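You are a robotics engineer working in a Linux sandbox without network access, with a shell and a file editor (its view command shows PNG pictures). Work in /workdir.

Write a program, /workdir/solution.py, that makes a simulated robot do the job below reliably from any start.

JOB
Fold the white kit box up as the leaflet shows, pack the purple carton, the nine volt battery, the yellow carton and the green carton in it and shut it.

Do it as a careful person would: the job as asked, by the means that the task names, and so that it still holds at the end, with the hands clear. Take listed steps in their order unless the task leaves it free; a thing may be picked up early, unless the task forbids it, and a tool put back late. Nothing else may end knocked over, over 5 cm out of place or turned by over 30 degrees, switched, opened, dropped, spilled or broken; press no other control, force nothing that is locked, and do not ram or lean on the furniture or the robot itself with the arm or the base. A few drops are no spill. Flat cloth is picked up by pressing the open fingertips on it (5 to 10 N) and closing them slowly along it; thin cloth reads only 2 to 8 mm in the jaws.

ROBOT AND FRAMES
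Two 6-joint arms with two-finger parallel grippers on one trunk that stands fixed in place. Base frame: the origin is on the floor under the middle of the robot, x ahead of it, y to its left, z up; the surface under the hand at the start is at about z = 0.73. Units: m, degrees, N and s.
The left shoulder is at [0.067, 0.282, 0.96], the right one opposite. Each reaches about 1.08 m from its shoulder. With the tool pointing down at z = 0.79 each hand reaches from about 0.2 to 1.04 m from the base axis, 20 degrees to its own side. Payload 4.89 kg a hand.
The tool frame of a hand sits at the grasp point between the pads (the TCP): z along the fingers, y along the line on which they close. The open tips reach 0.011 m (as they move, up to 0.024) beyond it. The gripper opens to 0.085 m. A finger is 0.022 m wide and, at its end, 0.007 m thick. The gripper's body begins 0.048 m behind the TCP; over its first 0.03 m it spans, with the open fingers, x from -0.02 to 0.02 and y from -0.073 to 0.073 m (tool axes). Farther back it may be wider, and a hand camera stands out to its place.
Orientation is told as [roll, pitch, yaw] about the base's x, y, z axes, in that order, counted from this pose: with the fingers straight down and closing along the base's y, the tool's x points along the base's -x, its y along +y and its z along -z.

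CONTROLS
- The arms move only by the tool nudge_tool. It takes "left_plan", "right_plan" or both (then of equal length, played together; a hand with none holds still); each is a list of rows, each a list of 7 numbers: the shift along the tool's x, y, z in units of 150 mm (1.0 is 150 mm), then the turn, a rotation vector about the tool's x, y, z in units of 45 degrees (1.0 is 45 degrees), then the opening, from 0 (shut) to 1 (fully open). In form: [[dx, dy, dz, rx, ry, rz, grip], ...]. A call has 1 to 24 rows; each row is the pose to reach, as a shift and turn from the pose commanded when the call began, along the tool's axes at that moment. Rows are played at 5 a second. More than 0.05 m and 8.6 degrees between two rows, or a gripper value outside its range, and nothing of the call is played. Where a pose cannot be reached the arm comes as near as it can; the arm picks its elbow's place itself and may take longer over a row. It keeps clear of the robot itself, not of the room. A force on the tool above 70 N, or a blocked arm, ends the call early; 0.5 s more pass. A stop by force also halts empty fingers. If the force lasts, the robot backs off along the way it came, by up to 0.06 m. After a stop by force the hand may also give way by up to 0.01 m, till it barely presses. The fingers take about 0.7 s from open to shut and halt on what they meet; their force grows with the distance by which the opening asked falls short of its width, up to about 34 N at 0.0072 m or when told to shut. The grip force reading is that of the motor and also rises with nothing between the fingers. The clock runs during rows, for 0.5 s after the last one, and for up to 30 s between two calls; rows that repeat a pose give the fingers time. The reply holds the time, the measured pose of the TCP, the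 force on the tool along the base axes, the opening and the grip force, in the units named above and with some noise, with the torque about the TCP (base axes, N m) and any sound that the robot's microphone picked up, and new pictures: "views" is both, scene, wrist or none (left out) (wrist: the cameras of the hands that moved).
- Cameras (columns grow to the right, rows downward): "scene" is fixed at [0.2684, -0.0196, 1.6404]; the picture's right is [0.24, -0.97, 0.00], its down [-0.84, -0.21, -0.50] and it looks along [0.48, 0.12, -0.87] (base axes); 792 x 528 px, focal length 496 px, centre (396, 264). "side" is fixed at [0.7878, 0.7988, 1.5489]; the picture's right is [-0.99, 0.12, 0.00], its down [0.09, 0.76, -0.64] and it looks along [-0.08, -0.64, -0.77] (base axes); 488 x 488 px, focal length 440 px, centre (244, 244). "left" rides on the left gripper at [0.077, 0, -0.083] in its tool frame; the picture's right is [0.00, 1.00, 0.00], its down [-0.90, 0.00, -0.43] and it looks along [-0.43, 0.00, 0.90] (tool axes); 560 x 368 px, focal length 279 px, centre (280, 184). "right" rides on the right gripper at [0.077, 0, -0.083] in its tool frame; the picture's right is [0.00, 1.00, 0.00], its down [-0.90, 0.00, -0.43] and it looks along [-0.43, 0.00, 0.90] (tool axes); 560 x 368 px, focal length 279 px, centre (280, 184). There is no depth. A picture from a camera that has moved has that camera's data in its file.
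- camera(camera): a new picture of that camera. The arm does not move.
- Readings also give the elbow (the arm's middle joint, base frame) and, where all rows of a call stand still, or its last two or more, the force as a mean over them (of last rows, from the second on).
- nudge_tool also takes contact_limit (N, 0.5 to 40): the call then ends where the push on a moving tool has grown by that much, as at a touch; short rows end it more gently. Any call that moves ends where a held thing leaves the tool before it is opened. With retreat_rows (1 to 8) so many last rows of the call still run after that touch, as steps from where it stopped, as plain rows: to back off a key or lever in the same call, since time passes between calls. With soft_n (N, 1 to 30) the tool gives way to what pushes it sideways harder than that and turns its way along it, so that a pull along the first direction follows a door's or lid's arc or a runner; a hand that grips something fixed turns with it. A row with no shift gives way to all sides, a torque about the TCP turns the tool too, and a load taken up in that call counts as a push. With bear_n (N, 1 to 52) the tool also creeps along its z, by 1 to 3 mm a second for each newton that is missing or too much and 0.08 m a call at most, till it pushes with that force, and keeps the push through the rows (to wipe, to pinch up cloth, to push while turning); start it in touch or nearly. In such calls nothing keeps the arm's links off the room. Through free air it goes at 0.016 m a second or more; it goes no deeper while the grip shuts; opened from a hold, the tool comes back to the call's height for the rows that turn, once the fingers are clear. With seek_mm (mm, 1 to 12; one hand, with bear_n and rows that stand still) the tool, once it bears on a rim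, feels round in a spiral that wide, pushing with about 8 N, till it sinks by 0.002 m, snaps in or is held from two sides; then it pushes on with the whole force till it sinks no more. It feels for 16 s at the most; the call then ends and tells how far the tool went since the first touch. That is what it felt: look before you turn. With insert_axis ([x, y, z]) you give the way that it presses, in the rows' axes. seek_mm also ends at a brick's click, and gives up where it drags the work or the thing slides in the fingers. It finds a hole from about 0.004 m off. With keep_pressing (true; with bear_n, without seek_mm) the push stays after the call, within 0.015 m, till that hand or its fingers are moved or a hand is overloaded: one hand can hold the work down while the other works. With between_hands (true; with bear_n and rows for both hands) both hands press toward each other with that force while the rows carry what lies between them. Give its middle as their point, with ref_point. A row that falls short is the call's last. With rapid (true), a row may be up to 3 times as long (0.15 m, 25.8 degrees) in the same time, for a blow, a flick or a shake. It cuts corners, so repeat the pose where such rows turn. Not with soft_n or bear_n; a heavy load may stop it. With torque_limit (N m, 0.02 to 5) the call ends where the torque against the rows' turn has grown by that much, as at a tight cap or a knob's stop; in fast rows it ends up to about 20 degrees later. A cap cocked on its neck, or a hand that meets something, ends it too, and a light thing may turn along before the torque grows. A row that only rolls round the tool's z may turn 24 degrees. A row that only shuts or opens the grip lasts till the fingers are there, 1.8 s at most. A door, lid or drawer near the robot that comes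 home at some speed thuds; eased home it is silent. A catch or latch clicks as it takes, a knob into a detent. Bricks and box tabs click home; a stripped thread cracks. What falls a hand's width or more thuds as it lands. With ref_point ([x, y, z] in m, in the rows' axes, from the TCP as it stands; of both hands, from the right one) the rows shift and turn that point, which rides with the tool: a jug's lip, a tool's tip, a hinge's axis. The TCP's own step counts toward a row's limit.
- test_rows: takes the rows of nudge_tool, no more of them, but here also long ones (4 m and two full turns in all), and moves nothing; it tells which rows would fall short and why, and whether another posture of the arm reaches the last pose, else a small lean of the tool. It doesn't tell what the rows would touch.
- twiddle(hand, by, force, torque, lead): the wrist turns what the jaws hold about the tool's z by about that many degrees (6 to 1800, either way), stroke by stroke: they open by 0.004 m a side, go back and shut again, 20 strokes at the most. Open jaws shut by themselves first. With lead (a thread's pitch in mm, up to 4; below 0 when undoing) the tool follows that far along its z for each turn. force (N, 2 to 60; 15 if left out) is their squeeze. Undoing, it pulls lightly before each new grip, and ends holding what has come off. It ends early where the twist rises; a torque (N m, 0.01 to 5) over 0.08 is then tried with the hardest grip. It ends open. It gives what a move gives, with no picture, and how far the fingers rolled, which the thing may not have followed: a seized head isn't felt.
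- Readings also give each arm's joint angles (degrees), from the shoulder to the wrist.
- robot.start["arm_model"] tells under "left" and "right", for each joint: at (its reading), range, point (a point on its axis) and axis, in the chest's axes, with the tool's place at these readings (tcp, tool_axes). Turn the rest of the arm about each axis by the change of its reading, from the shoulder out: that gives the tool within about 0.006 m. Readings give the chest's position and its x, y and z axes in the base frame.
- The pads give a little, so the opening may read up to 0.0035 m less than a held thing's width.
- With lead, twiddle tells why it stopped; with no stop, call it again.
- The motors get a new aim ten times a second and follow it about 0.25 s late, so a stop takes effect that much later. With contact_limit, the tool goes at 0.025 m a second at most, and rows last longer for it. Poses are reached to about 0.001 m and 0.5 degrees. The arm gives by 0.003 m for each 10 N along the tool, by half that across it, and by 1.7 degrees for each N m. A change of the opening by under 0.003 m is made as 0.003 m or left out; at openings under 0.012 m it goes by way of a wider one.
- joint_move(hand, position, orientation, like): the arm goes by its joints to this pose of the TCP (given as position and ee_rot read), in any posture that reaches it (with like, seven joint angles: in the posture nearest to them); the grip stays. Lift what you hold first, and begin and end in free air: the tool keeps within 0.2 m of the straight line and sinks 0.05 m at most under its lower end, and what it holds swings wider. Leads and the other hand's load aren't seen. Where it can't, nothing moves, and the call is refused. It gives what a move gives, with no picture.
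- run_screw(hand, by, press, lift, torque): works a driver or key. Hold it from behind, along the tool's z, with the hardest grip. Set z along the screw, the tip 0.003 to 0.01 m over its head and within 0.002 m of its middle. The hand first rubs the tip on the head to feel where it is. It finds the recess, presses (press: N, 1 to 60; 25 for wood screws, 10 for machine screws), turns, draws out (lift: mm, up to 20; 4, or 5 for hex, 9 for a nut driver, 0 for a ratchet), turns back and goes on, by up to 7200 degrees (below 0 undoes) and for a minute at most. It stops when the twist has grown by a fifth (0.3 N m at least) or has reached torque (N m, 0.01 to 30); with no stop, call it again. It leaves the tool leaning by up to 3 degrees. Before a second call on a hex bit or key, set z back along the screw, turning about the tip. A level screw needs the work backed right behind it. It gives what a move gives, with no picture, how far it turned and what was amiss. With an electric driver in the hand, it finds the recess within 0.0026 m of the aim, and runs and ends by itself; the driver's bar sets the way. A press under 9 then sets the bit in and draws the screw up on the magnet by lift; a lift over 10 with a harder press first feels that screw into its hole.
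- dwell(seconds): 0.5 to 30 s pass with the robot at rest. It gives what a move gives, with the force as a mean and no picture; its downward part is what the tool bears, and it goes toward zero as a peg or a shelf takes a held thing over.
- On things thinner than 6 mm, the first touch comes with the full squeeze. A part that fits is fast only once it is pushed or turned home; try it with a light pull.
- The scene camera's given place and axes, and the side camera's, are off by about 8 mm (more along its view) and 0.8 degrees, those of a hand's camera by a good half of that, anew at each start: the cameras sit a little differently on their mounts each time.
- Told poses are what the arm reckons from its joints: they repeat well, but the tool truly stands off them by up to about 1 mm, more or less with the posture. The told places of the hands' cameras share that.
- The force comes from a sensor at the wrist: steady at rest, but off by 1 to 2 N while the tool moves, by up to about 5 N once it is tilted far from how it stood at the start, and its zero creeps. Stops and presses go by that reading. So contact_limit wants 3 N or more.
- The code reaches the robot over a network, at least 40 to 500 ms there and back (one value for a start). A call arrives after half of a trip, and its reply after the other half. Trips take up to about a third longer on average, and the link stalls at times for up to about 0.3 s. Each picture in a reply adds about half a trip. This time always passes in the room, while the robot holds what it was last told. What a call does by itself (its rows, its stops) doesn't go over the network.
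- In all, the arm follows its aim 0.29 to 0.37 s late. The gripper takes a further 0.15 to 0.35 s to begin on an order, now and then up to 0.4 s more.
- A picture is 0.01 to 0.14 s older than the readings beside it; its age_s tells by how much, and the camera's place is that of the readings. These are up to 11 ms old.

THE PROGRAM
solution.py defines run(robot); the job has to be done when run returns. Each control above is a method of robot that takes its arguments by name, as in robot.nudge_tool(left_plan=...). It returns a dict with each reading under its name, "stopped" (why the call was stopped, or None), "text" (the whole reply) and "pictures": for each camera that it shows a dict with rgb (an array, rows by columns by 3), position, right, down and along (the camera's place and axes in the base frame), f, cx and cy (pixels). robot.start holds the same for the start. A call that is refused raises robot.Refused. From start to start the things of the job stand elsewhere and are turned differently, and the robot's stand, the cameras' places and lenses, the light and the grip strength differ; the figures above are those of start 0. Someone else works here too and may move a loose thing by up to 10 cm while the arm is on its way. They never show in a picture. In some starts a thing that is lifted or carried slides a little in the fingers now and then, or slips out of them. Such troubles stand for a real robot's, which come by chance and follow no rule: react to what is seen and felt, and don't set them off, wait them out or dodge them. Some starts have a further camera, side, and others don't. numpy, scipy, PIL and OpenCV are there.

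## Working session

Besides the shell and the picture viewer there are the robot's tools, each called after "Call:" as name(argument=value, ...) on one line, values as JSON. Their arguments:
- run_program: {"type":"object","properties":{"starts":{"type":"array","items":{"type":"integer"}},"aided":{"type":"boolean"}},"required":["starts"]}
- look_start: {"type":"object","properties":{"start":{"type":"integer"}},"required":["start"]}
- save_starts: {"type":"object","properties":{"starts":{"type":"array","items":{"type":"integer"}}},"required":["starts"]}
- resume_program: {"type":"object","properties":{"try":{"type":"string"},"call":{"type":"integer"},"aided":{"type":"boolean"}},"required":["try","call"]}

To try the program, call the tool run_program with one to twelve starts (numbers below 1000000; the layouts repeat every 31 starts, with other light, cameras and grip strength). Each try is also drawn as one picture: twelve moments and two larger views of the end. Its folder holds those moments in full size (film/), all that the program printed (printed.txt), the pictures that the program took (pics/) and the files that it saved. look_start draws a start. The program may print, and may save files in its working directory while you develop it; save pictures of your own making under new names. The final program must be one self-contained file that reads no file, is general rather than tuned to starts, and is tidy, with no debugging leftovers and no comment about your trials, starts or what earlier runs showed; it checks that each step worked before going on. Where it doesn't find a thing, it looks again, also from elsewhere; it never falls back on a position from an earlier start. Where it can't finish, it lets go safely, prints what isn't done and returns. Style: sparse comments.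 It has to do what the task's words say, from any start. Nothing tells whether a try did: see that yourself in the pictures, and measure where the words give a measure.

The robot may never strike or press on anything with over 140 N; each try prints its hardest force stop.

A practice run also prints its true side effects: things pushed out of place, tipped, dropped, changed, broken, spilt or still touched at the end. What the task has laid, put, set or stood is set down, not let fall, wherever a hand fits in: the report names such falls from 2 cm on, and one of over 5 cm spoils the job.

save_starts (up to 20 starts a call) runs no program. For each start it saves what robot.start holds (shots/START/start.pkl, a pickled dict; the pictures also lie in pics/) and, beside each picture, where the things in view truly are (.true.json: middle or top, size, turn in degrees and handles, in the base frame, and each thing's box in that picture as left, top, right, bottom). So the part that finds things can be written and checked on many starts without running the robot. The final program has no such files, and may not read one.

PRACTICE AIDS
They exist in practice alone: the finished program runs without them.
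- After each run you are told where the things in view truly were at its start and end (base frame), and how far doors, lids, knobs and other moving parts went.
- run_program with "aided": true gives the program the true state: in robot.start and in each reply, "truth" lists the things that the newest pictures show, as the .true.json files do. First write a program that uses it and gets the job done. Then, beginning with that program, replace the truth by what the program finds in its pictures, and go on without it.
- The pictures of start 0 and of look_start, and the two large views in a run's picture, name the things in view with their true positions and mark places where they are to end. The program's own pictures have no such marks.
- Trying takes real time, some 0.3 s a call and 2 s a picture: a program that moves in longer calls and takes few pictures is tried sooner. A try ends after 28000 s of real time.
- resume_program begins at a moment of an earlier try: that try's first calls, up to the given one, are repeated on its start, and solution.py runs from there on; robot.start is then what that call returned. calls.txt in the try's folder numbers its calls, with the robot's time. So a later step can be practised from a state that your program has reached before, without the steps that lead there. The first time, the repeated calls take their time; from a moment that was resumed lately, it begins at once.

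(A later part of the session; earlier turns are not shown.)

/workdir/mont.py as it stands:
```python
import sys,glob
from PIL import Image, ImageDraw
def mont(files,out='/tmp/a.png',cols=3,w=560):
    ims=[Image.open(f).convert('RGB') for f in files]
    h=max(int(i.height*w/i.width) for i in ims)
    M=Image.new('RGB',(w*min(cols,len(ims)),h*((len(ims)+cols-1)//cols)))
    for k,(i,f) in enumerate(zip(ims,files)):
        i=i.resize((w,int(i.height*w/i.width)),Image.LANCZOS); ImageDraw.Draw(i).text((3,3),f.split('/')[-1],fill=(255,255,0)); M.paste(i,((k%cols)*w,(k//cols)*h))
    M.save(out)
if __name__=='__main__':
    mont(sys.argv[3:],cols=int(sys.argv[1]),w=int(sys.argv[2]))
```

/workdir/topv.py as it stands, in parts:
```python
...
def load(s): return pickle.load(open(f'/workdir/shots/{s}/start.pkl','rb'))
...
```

Call:
resume_program(try="023_start14", call=124, aided=true)

```text
start 14: the program ran to its end; ended at 250 s after 38 calls; force stops 0; side effects: kit box is still touched; picture: runs/025_start14/film.png
truly, at the start (base frame, m): white kit box middle [0.783, -0.067, 0.731], turned 0.0 degrees; purple carton middle [0.755, 0.301, 0.738], turned 124.0 degrees; white kit box inside top [0.783, -0.065, 0.733], turned 0.0 degrees; nine volt battery middle [0.935, 0.329, 0.739], turned -139.0 degrees; yellow carton middle [0.729, -0.305, 0.74], turned 39.0 degrees; green carton middle [0.946, -0.368, 0.739], turned 58.0 degrees; white kit box left lid wing middle [0.683, 0.143, 0.731], turned to 0.0 degrees (shut 90.0, open 0.0); white kit box lid flap middle [0.784, 0.235, 0.731], turned to 0.0 degrees (shut 90.0, open 0.0); white kit box lid middle [0.783, 0.139, 0.731], turned to 0.0 degrees (shut 90.0, open 0.0); white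 kit box left back ear middle [0.673, 0.039, 0.731], turned to 0.0 degrees (shut 90.0, open 0.0); white kit box inner wall middle [0.783, -0.227, 0.731], turned to 0.0 degrees (shut 90.0, open 0.0); white kit box wall top middle [0.783, -0.2, 0.731], turned to -0.0 degrees (shut 90.0, open 0.0); white kit box back wall middle [0.783, 0.039, 0.731], turned to -0.0 degrees (shut 90.0, open 0.0); white kit box left front ear middle [0.672, -0.174, 0.731], turned to -0.0 degrees (shut 90.0, open 0.0); white kit box front wall middle [0.783, -0.173, 0.731], turned to -0.0 degrees (shut 90.0, open 0.0); white kit box right lid wing middle [0.884, 0.142, 0.731], turned to 0.0 degrees (shut 90.0, open 0.0)
truly, at the end (base frame, m): white kit box middle [0.729, -0.067, 0.731], turned -1.0 degrees; purple carton middle [0.755, 0.301, 0.738], turned 124.0 degrees; white kit box inside top [0.729, -0.066, 0.733], turned -1.0 degrees; nine volt battery middle [0.935, 0.329, 0.739], turned -139.0 degrees; yellow carton middle [0.82, -0.385, 0.74], turned 38.0 degrees; green carton middle [0.946, -0.368, 0.739], turned 58.0 degrees; white kit box inner wall middle [0.728, -0.159, 0.791], turned to 33.3 degrees (shut 90.0, open 0.0); white kit box back wall middle [0.73, 0.038, 0.731], turned to 0.0 degrees (shut 90.0, open 0.0); white kit box right back ear middle [0.793, 0.015, 0.759], turned to 79.9 degrees (shut 90.0, open 0.0); white kit box left back ear middle [0.667, 0.017, 0.758], turned to 77.8 degrees (shut 90.0, open 0.0); white kit box wall top middle [0.728, -0.178, 0.772], turned to 56.0 degrees (shut 90.0, open 0.0); white kit box right side middle [0.819, -0.068, 0.755], turned to 82.6 degrees (shut 90.0, open 0.0); white kit box left side middle [0.64, -0.066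, 0.755], turned to 83.1 degrees (shut 90.0, open 0.0); white kit box front wall middle [0.728, -0.164, 0.75], turned to 51.3 degrees (shut 90.0, open 0.0); white kit box right front ear middle [0.789, -0.151, 0.759], turned to 81.5 degrees (shut 90.0, open 0.0); white kit box left front ear middle [0.668, -0.149, 0.759], turned to 81.8 degrees (shut 90.0, open 0.0)
truly, parts that move: white kit box left lid wing turns from 90 (shut) to 0 (open) degrees: 0 at the start, 0 to 0 on the way, 0 at the end; white kit box lid flap turns from 90 (shut) to 0 (open) degrees: 0 at the start, 0 to 0 on the way, 0 at the end; white kit box lid turns from 90 (shut) to 0 (open) degrees: 0 at the start, 0 to 0.1 on the way, -0 at the end; white kit box left back ear turns from 90 (shut) to 0 (open) degrees: 0 at the start, -68.8 to 148.6 on the way, 77.8 at the end; white kit box inner wall turns from 90 (shut) to 0 (open) degrees: 0 at the start, 0 to 62.3 on the way, 33.3 at the end; white kit box wall top turns from 90 (shut) to 0 (open) degrees: -0 at the start, -0.1 to 98.3 on the way, 56 at the end; white kit box back wall turns from 90 (shut) to 0 (open) degrees: -0 at the start, -0.1 to -0 on the way, 0 at the end; white kit box left front ear turns from 90 (shut) to 0 (open) degrees: -0 at the start, -68.9 to 151.9 on the way, 81.8 at the end
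    BOX [0.729, -0.067, 0.731] 0.0 0 fw=18 iw=11 LB=78 LF=80 Ls=80 RB=80 RF=77 Rs=78 wt=37
(0.055, 0.023, 55, 0.04) t226 r tip[ 0.7293 -0.1925  0.7696] e[ 0.3 -0.2  0.2] F[ 1.6 -3.8  4.9] w0.0405 
    BOX [0.729, -0.067, 0.731] -1.0 0 fw=30 iw=18 wt=66
(0.04, 0.027, 55, 0.04) t228 r tip[ 0.7292 -0.1781  0.7738] e[ 0.2 -0.8  0.4] F[ 1.5 -4.7  4.3] w0.0405 
    BOX [0.729, -0.067, 0.731] -1.0 0 fw=43 wt=69
(0.02, 0.033, 55, 0.04) t230 r tip[ 0.7293 -0.1579  0.7794] e[ 0.3 -0.6 -0. ] F[ 1.4 -4.   4.1] w0.0405 
    BOX [0.729, -0.067, 0.731] -1.0 0 fw=59 LF=81 Ls=79 RF=80 Rs=77 wt=68
(0.001, 0.038, 55, 0.04) t233 r tip[ 0.7296 -0.1397  0.7843] e[ 0.6 -1.5 -0.1] F[ 0.3 -5.6  4. ] w0.0408 
    BOX [0.729, -0.067, 0.731] -1.0 0 fw=86 iw=13 LF=93 Ls=78 RF=94 wt=44
(0.001, 0.036, 40, 0.04) t235 r tip[ 0.7291 -0.134   0.7798] e[0.1 0.3 1. ] F[ 0.9 -2.8  4.7] w0.0405 
    BOX [0.729, -0.067, 0.731] -1.0 0 fw=91 iw=16 LF=102 Ls=80 RF=104 Rs=80 wt=53
(0.001, 0.032, 25, 0.036) t238 r tip[ 0.7291 -0.1329  0.7718] e[0.1 0.5 2.2] F[ 0.  -0.9  7.1] w0.036 
    BOX [0.729, -0.067, 0.731] -1.0 0 fw=90 iw=23 LF=102 Ls=87 RF=103 Rs=88 wt=73
(0.001, 0.025, 15, 0.032) t240 r tip[ 0.7295 -0.1336  0.762 ] e[0. 0. 0.] F[-0.2  1.2  2.9] w0.0333 STOP
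    BOX [0.729, -0.067, 0.731] -1.0 0 iw=21 LF=91 Ls=90 RF=91 Rs=90 wt=97
(0.001, 0.02, 8, 0.026) t242 r tip[ 0.7293 -0.1361  0.7542] e[0.3 0.7 2.4] F[-0.4  0.6  6.8] w0.0272 
    BOX [0.729, -0.067, 0.731] -1.0 0 iw=43 LF=90 RF=90 wt=98
(0.001, 0.017, 3, 0.018) t243 r tip[ 0.7289 -0.1395  0.7505] e[0. 0. 0.] F[0.  0.6 1.9] w0.0211 STOP
    BOX [0.729, -0.067, 0.731] -1.0 0 iw=59
squeeze t246 r tip[ 0.7295 -0.1407  0.7509] e[0.5 4.6 4.9] F[-1.6 10.4  8.9] w0.0201 
    BOX [0.729, -0.067, 0.731] -1.0 0 fw=89 iw=62 wt=97
['time_s: 245.6']
   open BOX [0.729, -0.067, 0.731] -1.0 0 iw=53 wt=96
   up BOX [0.729, -0.067, 0.731] -1.0 0 fw=51 iw=33 LF=82 Ls=83 RF=82 Rs=83 wt=56
```

```bash
cd /workdir; ls runs/025_start14/pics | tail -16 | tr '\n' ' '; ls runs/023_start14/pics | sed -n '60,100p' | grep png | tr '\n' ' '; python3 - <<'EOF'
import json,glob,numpy as np,cv2,topv
from PIL import Image
def cam(f):
    c=json.load(open(f[:-4]+'.json')); c['rgb']=np.array(Image.open(f).convert('RGB')); return c
f=sorted(glob.glob('runs/018_start14/pics/*right.png'))
for x in f[:3]:
    print(x, {k:v for k,v in cam(x).items() if k!='rgb'})
c=cam(f[0]); im=topv.top(c,0.62,0.84,-0.29,-0.12,0.0003,0.732)
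Image.fromarray(im).save('/tmp/b.png')
EOF
python3 mont.py 2 700 /tmp/b.png $(ls runs/025_start14/pics/*left.png | tail -3 | head -1)
```

```text
187_left.json 187_left.png 188_right.json 188_right.png 190_left.json 190_left.png 191_right.json 191_right.png 193_left.json 193_left.png 194_right.json 194_right.png 196_left.json 196_left.png 197_right.json 197_right.png 110_left.png 111_right.png 116_left.png 117_right.png 121_scene.png 122_left.png 136_left.png 137_right.png 139_left.png 140_right.png 142_left.png 143_right.png 146_left.png 147_right.png 149_left.png 150_right.png 151_scene.png 152_left.png 155_left.png 156_right.png 158_left.png runs/018_start14/pics/139_right.png {'position': [0.7286, -0.3157, 0.8802], 'right': [-0.9998, -0.0179, -0.0001], 'down': [-0.0162, 0.904, 0.4273], 'along': [-0.0076, 0.4272, -0.9041], 'f': 279.0, 'cx': 280.0, 'cy': 184.0, 'age_s': 0.045}
runs/018_start14/pics/142_right.png {'position': [0.7288, -0.3467, 0.856], 'right': [-0.9998, -0.0175, -0.0004], 'down': [-0.016, 0.9039, 0.4274], 'along': [-0.0071, 0.4273, -0.9041], 'f': 279.0, 'cx': 280.0, 'cy': 184.0, 'age_s': 0.018}
runs/018_start14/pics/146_right.png {'position': [0.7283, -0.3257, 0.8935], 'right': [-0.9998, -0.0177, 0.0], 'down': [-0.0159, 0.904, 0.4272], 'along': [-0.0076, 0.4271, -0.9041], 'f': 279.0, 'cx': 280.0, 'cy': 184.0, 'age_s': 0.045}
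```

View /tmp/a.png

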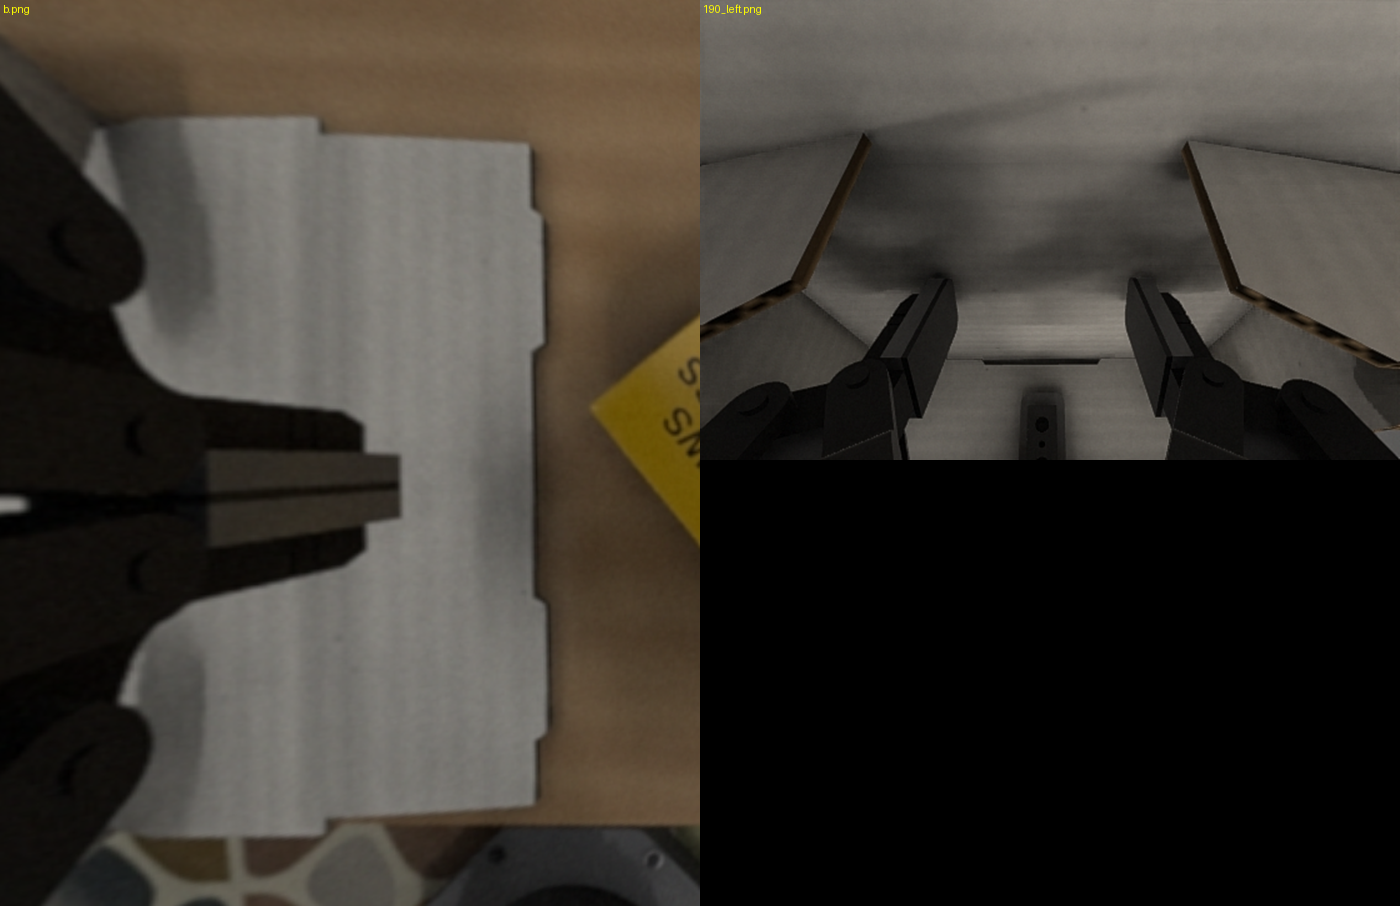

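```bash
cd /workdir && ls && cat motion.py
```

```text
__pycache__
clear.py
dev.py
dry.py
fake.py
fold.py
kin.py
lib0.py
mont.py
motion.py
pics
runs
shots
solution.py
start0
topv.py
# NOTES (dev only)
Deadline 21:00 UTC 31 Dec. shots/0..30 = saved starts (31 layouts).
import numpy as np
from scipy.spatial.transform import Rotation

X, Y, Z = np.eye(3)
DOWN = np.diag([-1.0, 1.0, -1.0])
HANDS = ("left", "right")
SIDE = {"left": 1.0, "right": -1.0}
OPEN = 0.085
PAD = 0.011  # half a finger's width


class Trouble(Exception):
    pass


def unit(v):
    v = np.asarray(v, float)
    return v / np.linalg.norm(v)


def heading(degrees):
    a = np.radians(degrees)
    return np.array([np.cos(a), np.sin(a), 0.0])


def bearing(v):
    return np.degrees(np.arctan2(v[1], v[0]))


def wrap(degrees, period=360.0):
    return (degrees + period / 2) % period - period / 2


def tool(camera_side=-X, lean=(0.0, 0.0, 0.0)):
    """Fingers down, the wrist tipped toward `lean` by its length in degrees."""
    x = unit(camera_side)
    upright = np.column_stack([x, np.cross(-Z, x), -Z])
    return Rotation.from_rotvec(np.radians(np.cross(Z, lean))).as_matrix() @ upright


def tip_reach(width):
    """How far the fingertips stand beyond the TCP at this opening."""
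    return 0.011 + 0.914 * (np.sqrt(0.0571 ** 2 - (width / 2 - 0.0049) ** 2) - 0.043)


def reach_margin(hand, tip, rot):
    """By how much the arm could stretch further than this pose needs."""
    side, z = SIDE[hand], rot[:, 2]
    wrist = tip - 0.266 * z - [0.06, 0.42 * side, 0.96]
    radial = np.sqrt(max(wrist[0] ** 2 + wrist[1] ** 2 - 0.134 ** 2, 1e-6))
    ahead = heading(bearing(wrist) + side * np.degrees(np.arctan2(0.134, radial)))
    joint = wrist - 0.0997 * unit(np.cross(z, np.cross(Z, ahead)))
    return 0.8165 - np.hypot(joint @ ahead, joint[2])


class Arms:
    """Moves the hands through waypoints (fingertip, orientation, opening) given in the base frame."""

    def __init__(self, robot):
        self.robot, self.reply = robot, robot.start
        self.aim = {h: [None, None, float(np.clip(self.width(h), 0, OPEN))] for h in HANDS}
        for h in HANDS:
            if self.aim[h][2] < 0.003:
                self.aim[h][2] = 0.0
            self.sync(h)

    def rot(self, hand):
        return Rotation.from_euler("xyz", self.reply[hand + "_ee_rot"], degrees=True).as_matrix() @ DOWN

    def tcp(self, hand):
        return np.array(self.reply[hand + "_position"])

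    def tip(self, hand):
        return self.tcp(hand) + tip_reach(self.aim[hand][2]) * self.rot(hand)[:, 2]

    def width(self, hand):
        return self.reply[hand + "_width"]

    def force(self, hand):
        return np.array(self.reply.get(hand + "_mean force", self.reply[hand + "_wrist_force"]))

    def sync(self, hand):
        self.aim[hand][:2] = self.tip(hand), self.rot(hand)

    def _rows(self, ways, step, turn):
        rows, now = {h: [] for h in ways}, {h: self.aim[h] for h in ways}
        for i in range(max(map(len, ways.values()))):
            goal, spin, count = {}, {}, 1
            for h, way in ways.items():
                point = tuple(way[i]) if i < len(way) else ()
                goal[h] = [old if new is None else new for old, new in zip(now[h], point + (None,) * 3)]
                spin[h] = Rotation.from_matrix(now[h][1].T @ goal[h][1]).as_rotvec()
                count = max(count, np.linalg.norm(goal[h][0] - now[h][0]) / step,
                            np.degrees(np.linalg.norm(spin[h])) / turn)
            count = int(np.ceil(count - 1e-6))
            for h in ways:
                (p0, r0, w0), (p1, _, w1) = now[h], goal[h]
                rows[h] += [[p0 + (p1 - p0) * f, r0 @ Rotation.from_rotvec(spin[h] * f).as_matrix(), w0 + (w1 - w0) * f]
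                            for f in np.arange(1, count + 1) / count]
            now = goal
        return rows

    def _plan(self, hand, rows):
        p0, r0, w0 = self.aim[hand]
        start = p0 - tip_reach(w0) * r0[:, 2]
        return [[*map(float, r0.T @ (p - tip_reach(w) * r[:, 2] - start) / 0.15),
                 *map(float, np.degrees(Rotation.from_matrix(r0.T @ r).as_rotvec()) / 45),
                 float(np.clip(w / OPEN, 0, 1))] for p, r, w in rows]

    def play(self, ways, step=0.035, turn=8.0, check=True, **options):
        """True if all rows were played, False after a stop."""
        rows = self._rows(ways, step, turn)
        for first in range(0, max(map(len, rows.values())), 24):
            part = {h: r[first:first + 24] for h, r in rows.items()}
            self.reply = self.robot.nudge_tool(**{h + "_plan": self._plan(h, r) for h, r in part.items()}, **options)
            for h in part:
                self.aim[h] = list(part[h][-1])
            if self.reply["stopped"]:
                for h in part:
                    self.sync(h)
                return False
            if "bear_n" in options or not check:
                continue
            for h in part:
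                give = 0.012 + 0.0004 * np.linalg.norm(self.force(h))
                if np.linalg.norm(self.tip(h) - self.aim[h][0]) > give:
                    miss = self.tip(h) - self.aim[h][0]
                    for other in part:
                        self.sync(other)
                    raise Trouble(f"the {h} hand fell short of its aim by {miss.round(3)} " + str([l for l in self.reply["text"].split("\n") if "ow " in l or "short" in l]))
        return True

    def go(self, hand, *way, settle=0, **options):
        return self.play({hand: list(way) + [()] * settle}, **options)

    def shift(self, hand, by, **options):
        return self.go(hand, (self.aim[hand][0] + by,), **options)

    def grip(self, hand, width, **options):
        """Sets the opening with the wrist at rest."""
        tip, rot, before = self.aim[hand]
        return self.go(hand, (tip + (tip_reach(width) - tip_reach(before)) * rot[:, 2], rot, width), settle=2, **options)

    def touch(self, hand, by, limit=3):
        return not self.shift(hand, by, step=0.002, contact_limit=limit)

    def route(self, hand, tip, rot, width, height):
        """Up, across with the yaw passing through zero, and down."""
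        p0, r0, _ = self.aim[hand]
        high0, high1 = np.append(p0[:2], max(p0[2], height)), np.append(tip[:2], max(tip[2], height))
        way = [(high0,)] if high0[2] > p0[2] + 0.001 else []
        if abs(bearing(-r0[:, 0]) - bearing(-rot[:, 0])) > 150:
            way.append(((high0 + high1) / 2, DOWN))
        return way + [(high1, rot, width), (tip,)]
```

```bash
cd /workdir && cat fold.py && cat dev.py && cat solution.py
```

```text
from motion import *
from dev import show, truth

CARD = 0.003
HALF_X, HALF_Y = 0.0864, 0.0817
WALL, EAR_Y = 0.048, 0.0783
SIDE_LENGTH, WING_LENGTH, FRONT_LENGTH = 0.0486, 0.040, 0.102
WING_X, LID_Y, FLAP_Y = 0.082, 0.1295, 0.2825
TABLE = 0.73


class Frame:
    """The box's axes: x away from the robot, y from the front wall to the lid."""

    def __init__(self, centre, toward_lid):
        self.o = np.array([centre[0], centre[1], TABLE])
        self.y = unit(toward_lid)
        self.x = np.cross(self.y, Z) * np.sign(self.y[1])
        self.front, self.back = ("right", "left") if self.y[1] > 0 else ("left", "right")

    def at(self, x, y, z=0.0):
        return self.o + x * self.x + y * self.y + z * Z


class Folder:
    def __init__(self, arms, box):
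        self.a, self.box = arms, box

    def look(self, tag):
        truth(self.a.robot, ('left', 'right'), tag)

    def park(self, hand):
        a = self.a
        a.go(hand, *a.route(hand, np.array([0.62, 0.36 * SIDE[hand], TABLE + 0.1]), DOWN, 0.0, TABLE + 0.085))

    def hold(self, hand, point, rot, width=OPEN, force=30):
        a = self.a
        lean = -rot[:, 2] * [1, 1, 0]
        rest = point + Z * (CARD + PAD * np.linalg.norm(lean))
        a.go(hand, *a.route(hand, rest + 0.02 * Z, rot, width, TABLE + 0.085), (rest + 0.006 * Z,))
        if not a.touch(hand, -0.014 * Z, 5):
            raise Trouble("no card under the holding hand")
        a.go(hand, (), (), (), bear_n=force, keep_pressing=True, insert_axis=list(rot.T @ -Z))
        show(a, 'hold', hand)

    def let_go(self, hand):
        a = self.a
        a.sync(hand)
        a.go(hand, (a.aim[hand][0] + 0.025 * Z,), (a.aim[hand][0] + 0.1 * Z,), settle=2, check=False)
        a.sync(hand)

    def prise(self, hand, hinge, push, length, rot, preload=18, angle=28):
        """Presses on the panel's edge and takes it up by friction, so that it stays a little ajar."""
        a = self.a
        def tip(out, z): return hinge * [1, 1, 0] - push * (out + PAD) + z * Z
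        a.go(hand, *a.route(hand, tip(length + 0.007, TABLE + 0.02), rot, 0.0, TABLE + 0.085),
             (tip(length + 0.007, TABLE + 0.005),), settle=2)
        free = a.force(hand)
        if not a.touch(hand, -0.012 * Z):
            raise Trouble("no table beside the card")
        show(a, 'table', hand)
        floor = a.aim[hand][0][2]
        out = length - 0.001
        for _ in range(6):
            a.go(hand, (tip(out, floor - 0.0003),), settle=2)
            felt = (free - a.force(hand)) @ push
            if felt > preload - 1.5:
                break
            out -= min(0.004, (preload - felt) / 3600)
        print('edge', out + felt / 3600, length)
        a.go(hand, *[(tip(out * np.cos(t), floor + out * np.sin(t)),) for t in np.radians(np.linspace(4, angle, 7))], step=0.006, settle=2)
        show(a, 'lifted', hand)
        self.look('lifted')
        a.go(hand, (tip(length + 0.005, floor + out * np.sin(np.radians(angle))),), (tip(length + 0.005, floor + 0.0008),), step=0.012)
        return floor

    def overfold(self, hand, hinge, push, length, top, camera_side, leans):
        a = self.a
        def pose(angle):
            t, rot = np.radians(angle), tool(camera_side, -push * np.interp(angle, [90, 150], leans))
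            back = hinge + (length - 0.0115) * (Z * np.sin(t) - push * np.cos(t)) - CARD / 2 * (push * np.sin(t) + Z * np.cos(t))
            return back - rot[:, 0] * np.sign(rot[:, 0] @ push) * PAD, rot
        a.go(hand, pose(90), settle=2, step=0.006)
        show(a, '90', hand)
        a.go(hand, *map(pose, np.linspace(96, top, 12)), settle=3, step=0.006)
        show(a, 'top', hand)
        a.robot.dwell(seconds=7)
        self.look('top')
        a.go(hand, *map(pose, np.linspace(top, 75, 11)), (hinge - push * 0.04 + Z * (length + 0.03),))
        self.look('rest')

    def fold_flat(self, hand, hinge, push, length, top, camera_side):
        a, rot = self.a, tool(camera_side)
        floor = self.prise(hand, hinge, push, length, rot)
        self.look('ajar')
        way = [(hinge * [1, 1, 0] - push * ((length - 0.0015) * np.cos(t) + 0.0015 * np.sin(t) + PAD)
                + Z * (floor + max(0.0008, length * np.sin(t) - 0.008)),) for t in np.radians(np.arange(10, 75, 10))]
        a.go(hand, *way, step=0.005)
        self.overfold(hand, hinge, push, length, top, camera_side, (0, 10))

    def fold_overhanging(self, hand, hinge, push, length, top):
        a = self.a
        way = []
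        for angle in range(0, 81, 10):
            t = np.radians(angle)
            rot = tool(-push, -push * (40 - angle * 0.22))
            corner = hinge + length * (Z * np.sin(t) - push * np.cos(t)) - CARD / 2 * (push * np.sin(t) + Z * np.cos(t))
            way.append((corner + 0.011 * rot[:, 2] + PAD * rot[:, 0], rot))
        a.go(hand, *a.route(hand, way[0][0] - 0.018 * push - 0.006 * Z, way[0][1], 0.0, TABLE + 0.06), (way[0][0] - 0.006 * Z,))
        a.go(hand, *way, step=0.006)
        self.overfold(hand, hinge, push, length, top, -push, (22, 20))

    def far_side(self):
        b = self.box
        self.hold(b.back, b.at(-0.055, 0), tool(-b.x, -25 * b.x))
        self.fold_flat(b.front, b.at(HALF_X, 0, CARD / 2), -b.x, SIDE_LENGTH, 166, -b.x)
        self.park(b.front)
        self.let_go(b.back)
        self.park(b.back)

    def near_side(self):
        b = self.box
        self.hold(b.front, b.at(0.03, 0), tool(-b.x, 20 * b.x))
        self.fold_overhanging(b.back, b.at(-HALF_X, 0, CARD / 2), b.x, SIDE_LENGTH, 166)
        self.park(b.back)
        self.let_go(b.front)
        self.park(b.front)

    def ear(self, hand, across, along, top=153):
        a, b = self.a, self.box
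        inward, outward = -across * b.x, along * b.y
        pivot = b.at(across * HALF_X, along * EAR_Y, 0.016)
        def tip(angle):
            t = np.radians(angle)
            ahead = inward * np.cos(t) - outward * np.sin(t)
            gap = CARD / 2 + PAD * abs(np.cos(t)) + 0.007 * abs(np.sin(t))
            return pivot + 0.038 * (outward * np.cos(t) + inward * np.sin(t)) - gap * ahead
        a.go(hand, *a.route(hand, tip(-62), tool(-b.x), 0.0, TABLE + 0.085))
        a.go(hand, *[(tip(t),) for t in np.linspace(-50, top, 18)], settle=2)
        show(a, 'ear', hand)
        a.go(hand, *[(tip(t),) for t in np.linspace(top, 55, 7)], (tip(55) + 0.07 * Z,))
        self.look('rest')

    def ears(self, along):
        b = self.box
        pusher, holder = (b.front, b.back) if along < 0 else (b.back, b.front)
        self.hold(holder, b.at(0, -along * 0.15), tool(-along * b.y), 0.07, 20)
        for across in (1, -1):
            self.ear(pusher, across, along)
        self.park(pusher)
        self.let_go(holder)
        self.park(holder)

    def raise_front(self):
        a, b = self.a, self.box
        hand, hinge, rot = b.front, b.at(0, -HALF_Y, CARD / 2), tool(-b.y)
        self.hold(b.back, b.at(0, 0.022), tool(b.y, 27 * b.y), 0.06)
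        floor = self.prise(hand, hinge - 0.053 * b.y, b.y, FRONT_LENGTH - 0.053, rot, 16, 40)
        self.look('ajar')
        def tip(out, z): return (hinge * [1, 1, 0] - b.y * (out + PAD) + Z * (floor + z),)
        for pts in ([(0.0995, 0.0008), (0.097, 0.009), (0.0935, 0.017), (0.089, 0.026), (0.084, 0.035), (0.076, 0.047), (0.066, 0.058)], [(0.055, 0.064), (0.043, 0.067), (0.015, 0.067), (0.0, 0.068)]):
            a.go(hand, *[tip(*p) for p in pts], step=0.005, settle=2)
            show(a, str(pts[-1]), hand); self.look('')
        a.go(hand, tip(0.08, 0.072))
        self.look('rest')

    def roll_over(self):
        a, b = self.a, self.box
        hand, hinge = b.front, b.at(0, -HALF_Y)
        def pose(out, height, lean, width):
            rot = tool(-b.x, -lean * b.y)
            across = rot[:, 1] * np.sign(rot[:, 1] @ b.y)
            return hinge - out * b.y + height * Z + across * width / 2, rot, width
        a.go(hand, pose(0.125, 0.05, 55, 0.04), pose(0.125, 0.02, 55, 0.04), settle=2)
        for pts in ([(0.075, 0.02, 55, 0.04), (0.055, 0.023, 55, 0.04)], [(0.04, 0.027, 55, 0.04)], [(0.02, 0.033, 55, 0.04)], [(0.001, 0.038, 55, 0.04)], [(0.001, 0.036, 40, 0.04)],
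                    [(0.001, 0.032, 25, 0.036)], [(0.001, 0.025, 15, 0.032)], [(0.001, 0.02, 8, 0.026)], [(0.001, 0.017, 3, 0.018)]):
            a.go(hand, *[pose(*p) for p in pts], step=0.006, turn=4, settle=3)
            show(a, str(pts[-1]), hand); self.look('')
            if np.linalg.norm(a.force(hand))>30: return
        a.go(hand, (b.at(0, -HALF_Y + 0.0034, 0.016), tool(-b.x), 0.0), settle=5)
        show(a, 'squeeze', hand); self.look('')
        print([l for l in a.reply['text'].split('\n') if not l.startswith(('left','right','chest'))])
        a.grip(hand, 0.03)
        self.look('open')
        a.shift(hand, 0.08 * Z)
        self.look('up')
import numpy as np, time
np.set_printoptions(precision=4,suppress=True,linewidth=200)
T0=time.time(); LAST={}
def show(a,tag,h):
    print(f"{tag} t{a.reply['time_s']:.0f} {h[0]} tip{a.tip(h)} e{((a.tip(h)-a.aim[h][0])*1000).round(1)} F{a.force(h).round(1)} w{a.width(h)}", 'STOP' if a.reply['stopped'] else '')
SH={'left side':'Ls','right side':'Rs','left front ear':'LF','right front ear':'RF','left back ear':'LB','right back ear':'RB','front wall':'fw','wall top':'wt','inner wall':'iw','back wall':'bw','lid':'lid','lid flap':'flap','left lid wing':'Lw','right lid wing':'Rw'}
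def truth(robot,cams=('scene',),tag='',quiet=False):
    T={}
    for c in cams:
        r=robot.camera(camera=c)
        for t in r.get('truth',[]): T[t['name']]=t
    b=T.get('white kit box',{})
    if not quiet: print('  ',tag,'BOX',b.get('centre'),b.get('yaw'),b.get('tilt'),' '.join(f"{SH.get(k[14:],k)}={t['now']:.0f}" for k,t in sorted(T.items()) if 'now' in t and (abs(t['now']-LAST.get(k,0))>0.7)))
    LAST.update({k:t['now'] for k,t in T.items() if 'now' in t})
    return T
import sys; sys.path.insert(0,'/workdir')
from fold import *
def box_from_truth(robot,cams):
    t=truth(robot,cams)['white kit box']
    return Frame(t['centre'],heading(t['yaw']+90))
def run(robot):
    a=Arms(robot); f=Folder(a,None); h='right'
    f.box=box_from_truth(robot,('left',))
    f.roll_over()
```

```bash
cd /workdir && ls runs && cat runs/025_start14/printed.txt && tail -50 runs/025_start14/calls.txt | cut -c1-160 && cat runs/023_start14/solution.py 2>/dev/null
```

```text
003_start14
004_start14
005_start14
006_start14
007_start14
008_start14
009_start14
010_start14
011_start14
012_start14
013_start14
014_start14
015_start14
016_start14
017_start14
018_start14
019_start14
020_start14
021_start14
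022_start14
023_start14
024_start14
025_start14
    BOX [0.729, -0.067, 0.731] 0.0 0 fw=18 iw=11 LB=78 LF=80 Ls=80 RB=80 RF=77 Rs=78 wt=37
(0.055, 0.023, 55, 0.04) t226 r tip[ 0.7293 -0.1925  0.7696] e[ 0.3 -0.2  0.2] F[ 1.6 -3.8  4.9] w0.0405 
    BOX [0.729, -0.067, 0.731] -1.0 0 fw=30 iw=18 wt=66
(0.04, 0.027, 55, 0.04) t228 r tip[ 0.7292 -0.1781  0.7738] e[ 0.2 -0.8  0.4] F[ 1.5 -4.7  4.3] w0.0405 
    BOX [0.729, -0.067, 0.731] -1.0 0 fw=43 wt=69
(0.02, 0.033, 55, 0.04) t230 r tip[ 0.7293 -0.1579  0.7794] e[ 0.3 -0.6 -0. ] F[ 1.4 -4.   4.1] w0.0405 
    BOX [0.729, -0.067, 0.731] -1.0 0 fw=59 LF=81 Ls=79 RF=80 Rs=77 wt=68
(0.001, 0.038, 55, 0.04) t233 r tip[ 0.7296 -0.1397  0.7843] e[ 0.6 -1.5 -0.1] F[ 0.3 -5.6  4. ] w0.0408 
    BOX [0.729, -0.067, 0.731] -1.0 0 fw=86 iw=13 LF=93 Ls=78 RF=94 wt=44
(0.001, 0.036, 40, 0.04) t235 r tip[ 0.7291 -0.134   0.7798] e[0.1 0.3 1. ] F[ 0.9 -2.8  4.7] w0.0405 
    BOX [0.729, -0.067, 0.731] -1.0 0 fw=91 iw=16 LF=102 Ls=80 RF=104 Rs=80 wt=53
(0.001, 0.032, 25, 0.036) t238 r tip[ 0.7291 -0.1329  0.7718] e[0.1 0.5 2.2] F[ 0.  -0.9  7.1] w0.036 
    BOX [0.729, -0.067, 0.731] -1.0 0 fw=90 iw=23 LF=102 Ls=87 RF=103 Rs=88 wt=73
(0.001, 0.025, 15, 0.032) t240 r tip[ 0.7295 -0.1336  0.762 ] e[0. 0. 0.] F[-0.2  1.2  2.9] w0.0333 STOP
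    BOX [0.729, -0.067, 0.731] -1.0 0 iw=21 LF=91 Ls=90 RF=91 Rs=90 wt=97
(0.001, 0.02, 8, 0.026) t242 r tip[ 0.7293 -0.1361  0.7542] e[0.3 0.7 2.4] F[-0.4  0.6  6.8] w0.0272 
    BOX [0.729, -0.067, 0.731] -1.0 0 iw=43 LF=90 RF=90 wt=98
(0.001, 0.017, 3, 0.018) t243 r tip[ 0.7289 -0.1395  0.7505] e[0. 0. 0.] F[0.  0.6 1.9] w0.0211 STOP
    BOX [0.729, -0.067, 0.731] -1.0 0 iw=59
squeeze t246 r tip[ 0.7295 -0.1407  0.7509] e[0.5 4.6 4.9] F[-1.6 10.4  8.9] w0.0201 
    BOX [0.729, -0.067, 0.731] -1.0 0 fw=89 iw=62 wt=97
['time_s: 245.6']
   open BOX [0.729, -0.067, 0.731] -1.0 0 iw=53 wt=96
   up BOX [0.729, -0.067, 0.731] -1.0 0 fw=51 iw=33 LF=82 Ls=83 RF=82 Rs=83 wt=56
113 205.2 s camera
114 210.0 s nudge_tool
115 210.1 s camera
116 210.3 s camera
117 214.7 s nudge_tool
118 214.8 s camera
119 214.9 s camera
120 217.2 s nudge_tool
121 217.3 s camera
122 217.4 s camera
123 217.6 s camera
124 217.7 s camera
125 217.8 s camera
126 221.8 s nudge_tool
127 225.8 s nudge_tool
128 225.9 s camera
129 226.0 s camera
130 228.0 s nudge_tool
131 228.1 s camera
132 228.2 s camera
133 230.4 s nudge_tool
134 230.5 s camera
135 230.7 s camera
136 232.8 s nudge_tool
137 232.9 s camera
138 233.1 s camera
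139 235.2 s nudge_tool
140 235.3 s camera
141 235.5 s camera
142 237.7 s nudge_tool
143 237.8 s camera
144 237.9 s camera
145 239.6 s nudge_tool
146 239.7 s camera
147 239.8 s camera
148 241.7 s nudge_tool
149 241.7 s camera
150 241.9 s camera
151 243.4 s nudge_tool
152 243.5 s camera
153 243.6 s camera
154 245.6 s nudge_tool
155 245.7 s camera
156 245.8 s camera
157 248.5 s nudge_tool
158 248.6 s camera
159 248.7 s camera
160 250.1 s nudge_tool
161 250.2 s camera
162 250.3 s camera
import sys; sys.path.insert(0,'/workdir')
from fold import *
def box_from_truth(robot,cams):
    t=truth(robot,cams)['white kit box']
    return Frame(t['centre'],heading(t['yaw']+90))
def run(robot):
    a=Arms(robot); f=Folder(a,None); h='right'
    def where():
        t=truth(robot,('right',),quiet=True)['yellow carton']; return np.array(t['centre']),tool(-heading(wrap(t['yaw'],180)))
    p,R=np.array([0.729,-0.305,0.74]),tool(-heading(39))
    for z in (0.03,0.03):
        a.go(h,*a.route(h,p+z*Z,R,0.06,0.76)); p,R=where()
    a.go(h,(p+0.03*Z,R),(p-0.002*Z,R)); a.grip(h,0.029)
    a.go(h,*a.route(h,np.array([0.82,-0.385,0.739]),R,None,0.78),settle=2)
    a.grip(h,0.055); a.shift(h,0.08*Z); f.park(h)
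    c=np.array([0.783,-0.067,0.73])
    a.play({'left':[(c+[-0.03,0.05,0.15],DOWN,OPEN),(c+[-0.03,0.05,0.009],)]})
    a.touch('left',-0.014*Z,5)
    a.shift('left',-0.064*X,bear_n=8,step=0.005)
    f.let_go('left')
    f.box=box_from_truth(robot,('left',))
    C=('scene',)
    for st in (f.far_side,f.near_side,lambda:f.ears(-1),lambda:f.ears(1),f.raise_front):
        st(); print('done',a.reply['time_s']); f.box=box_from_truth(robot,('scene','left'))
    f.roll_over()
```

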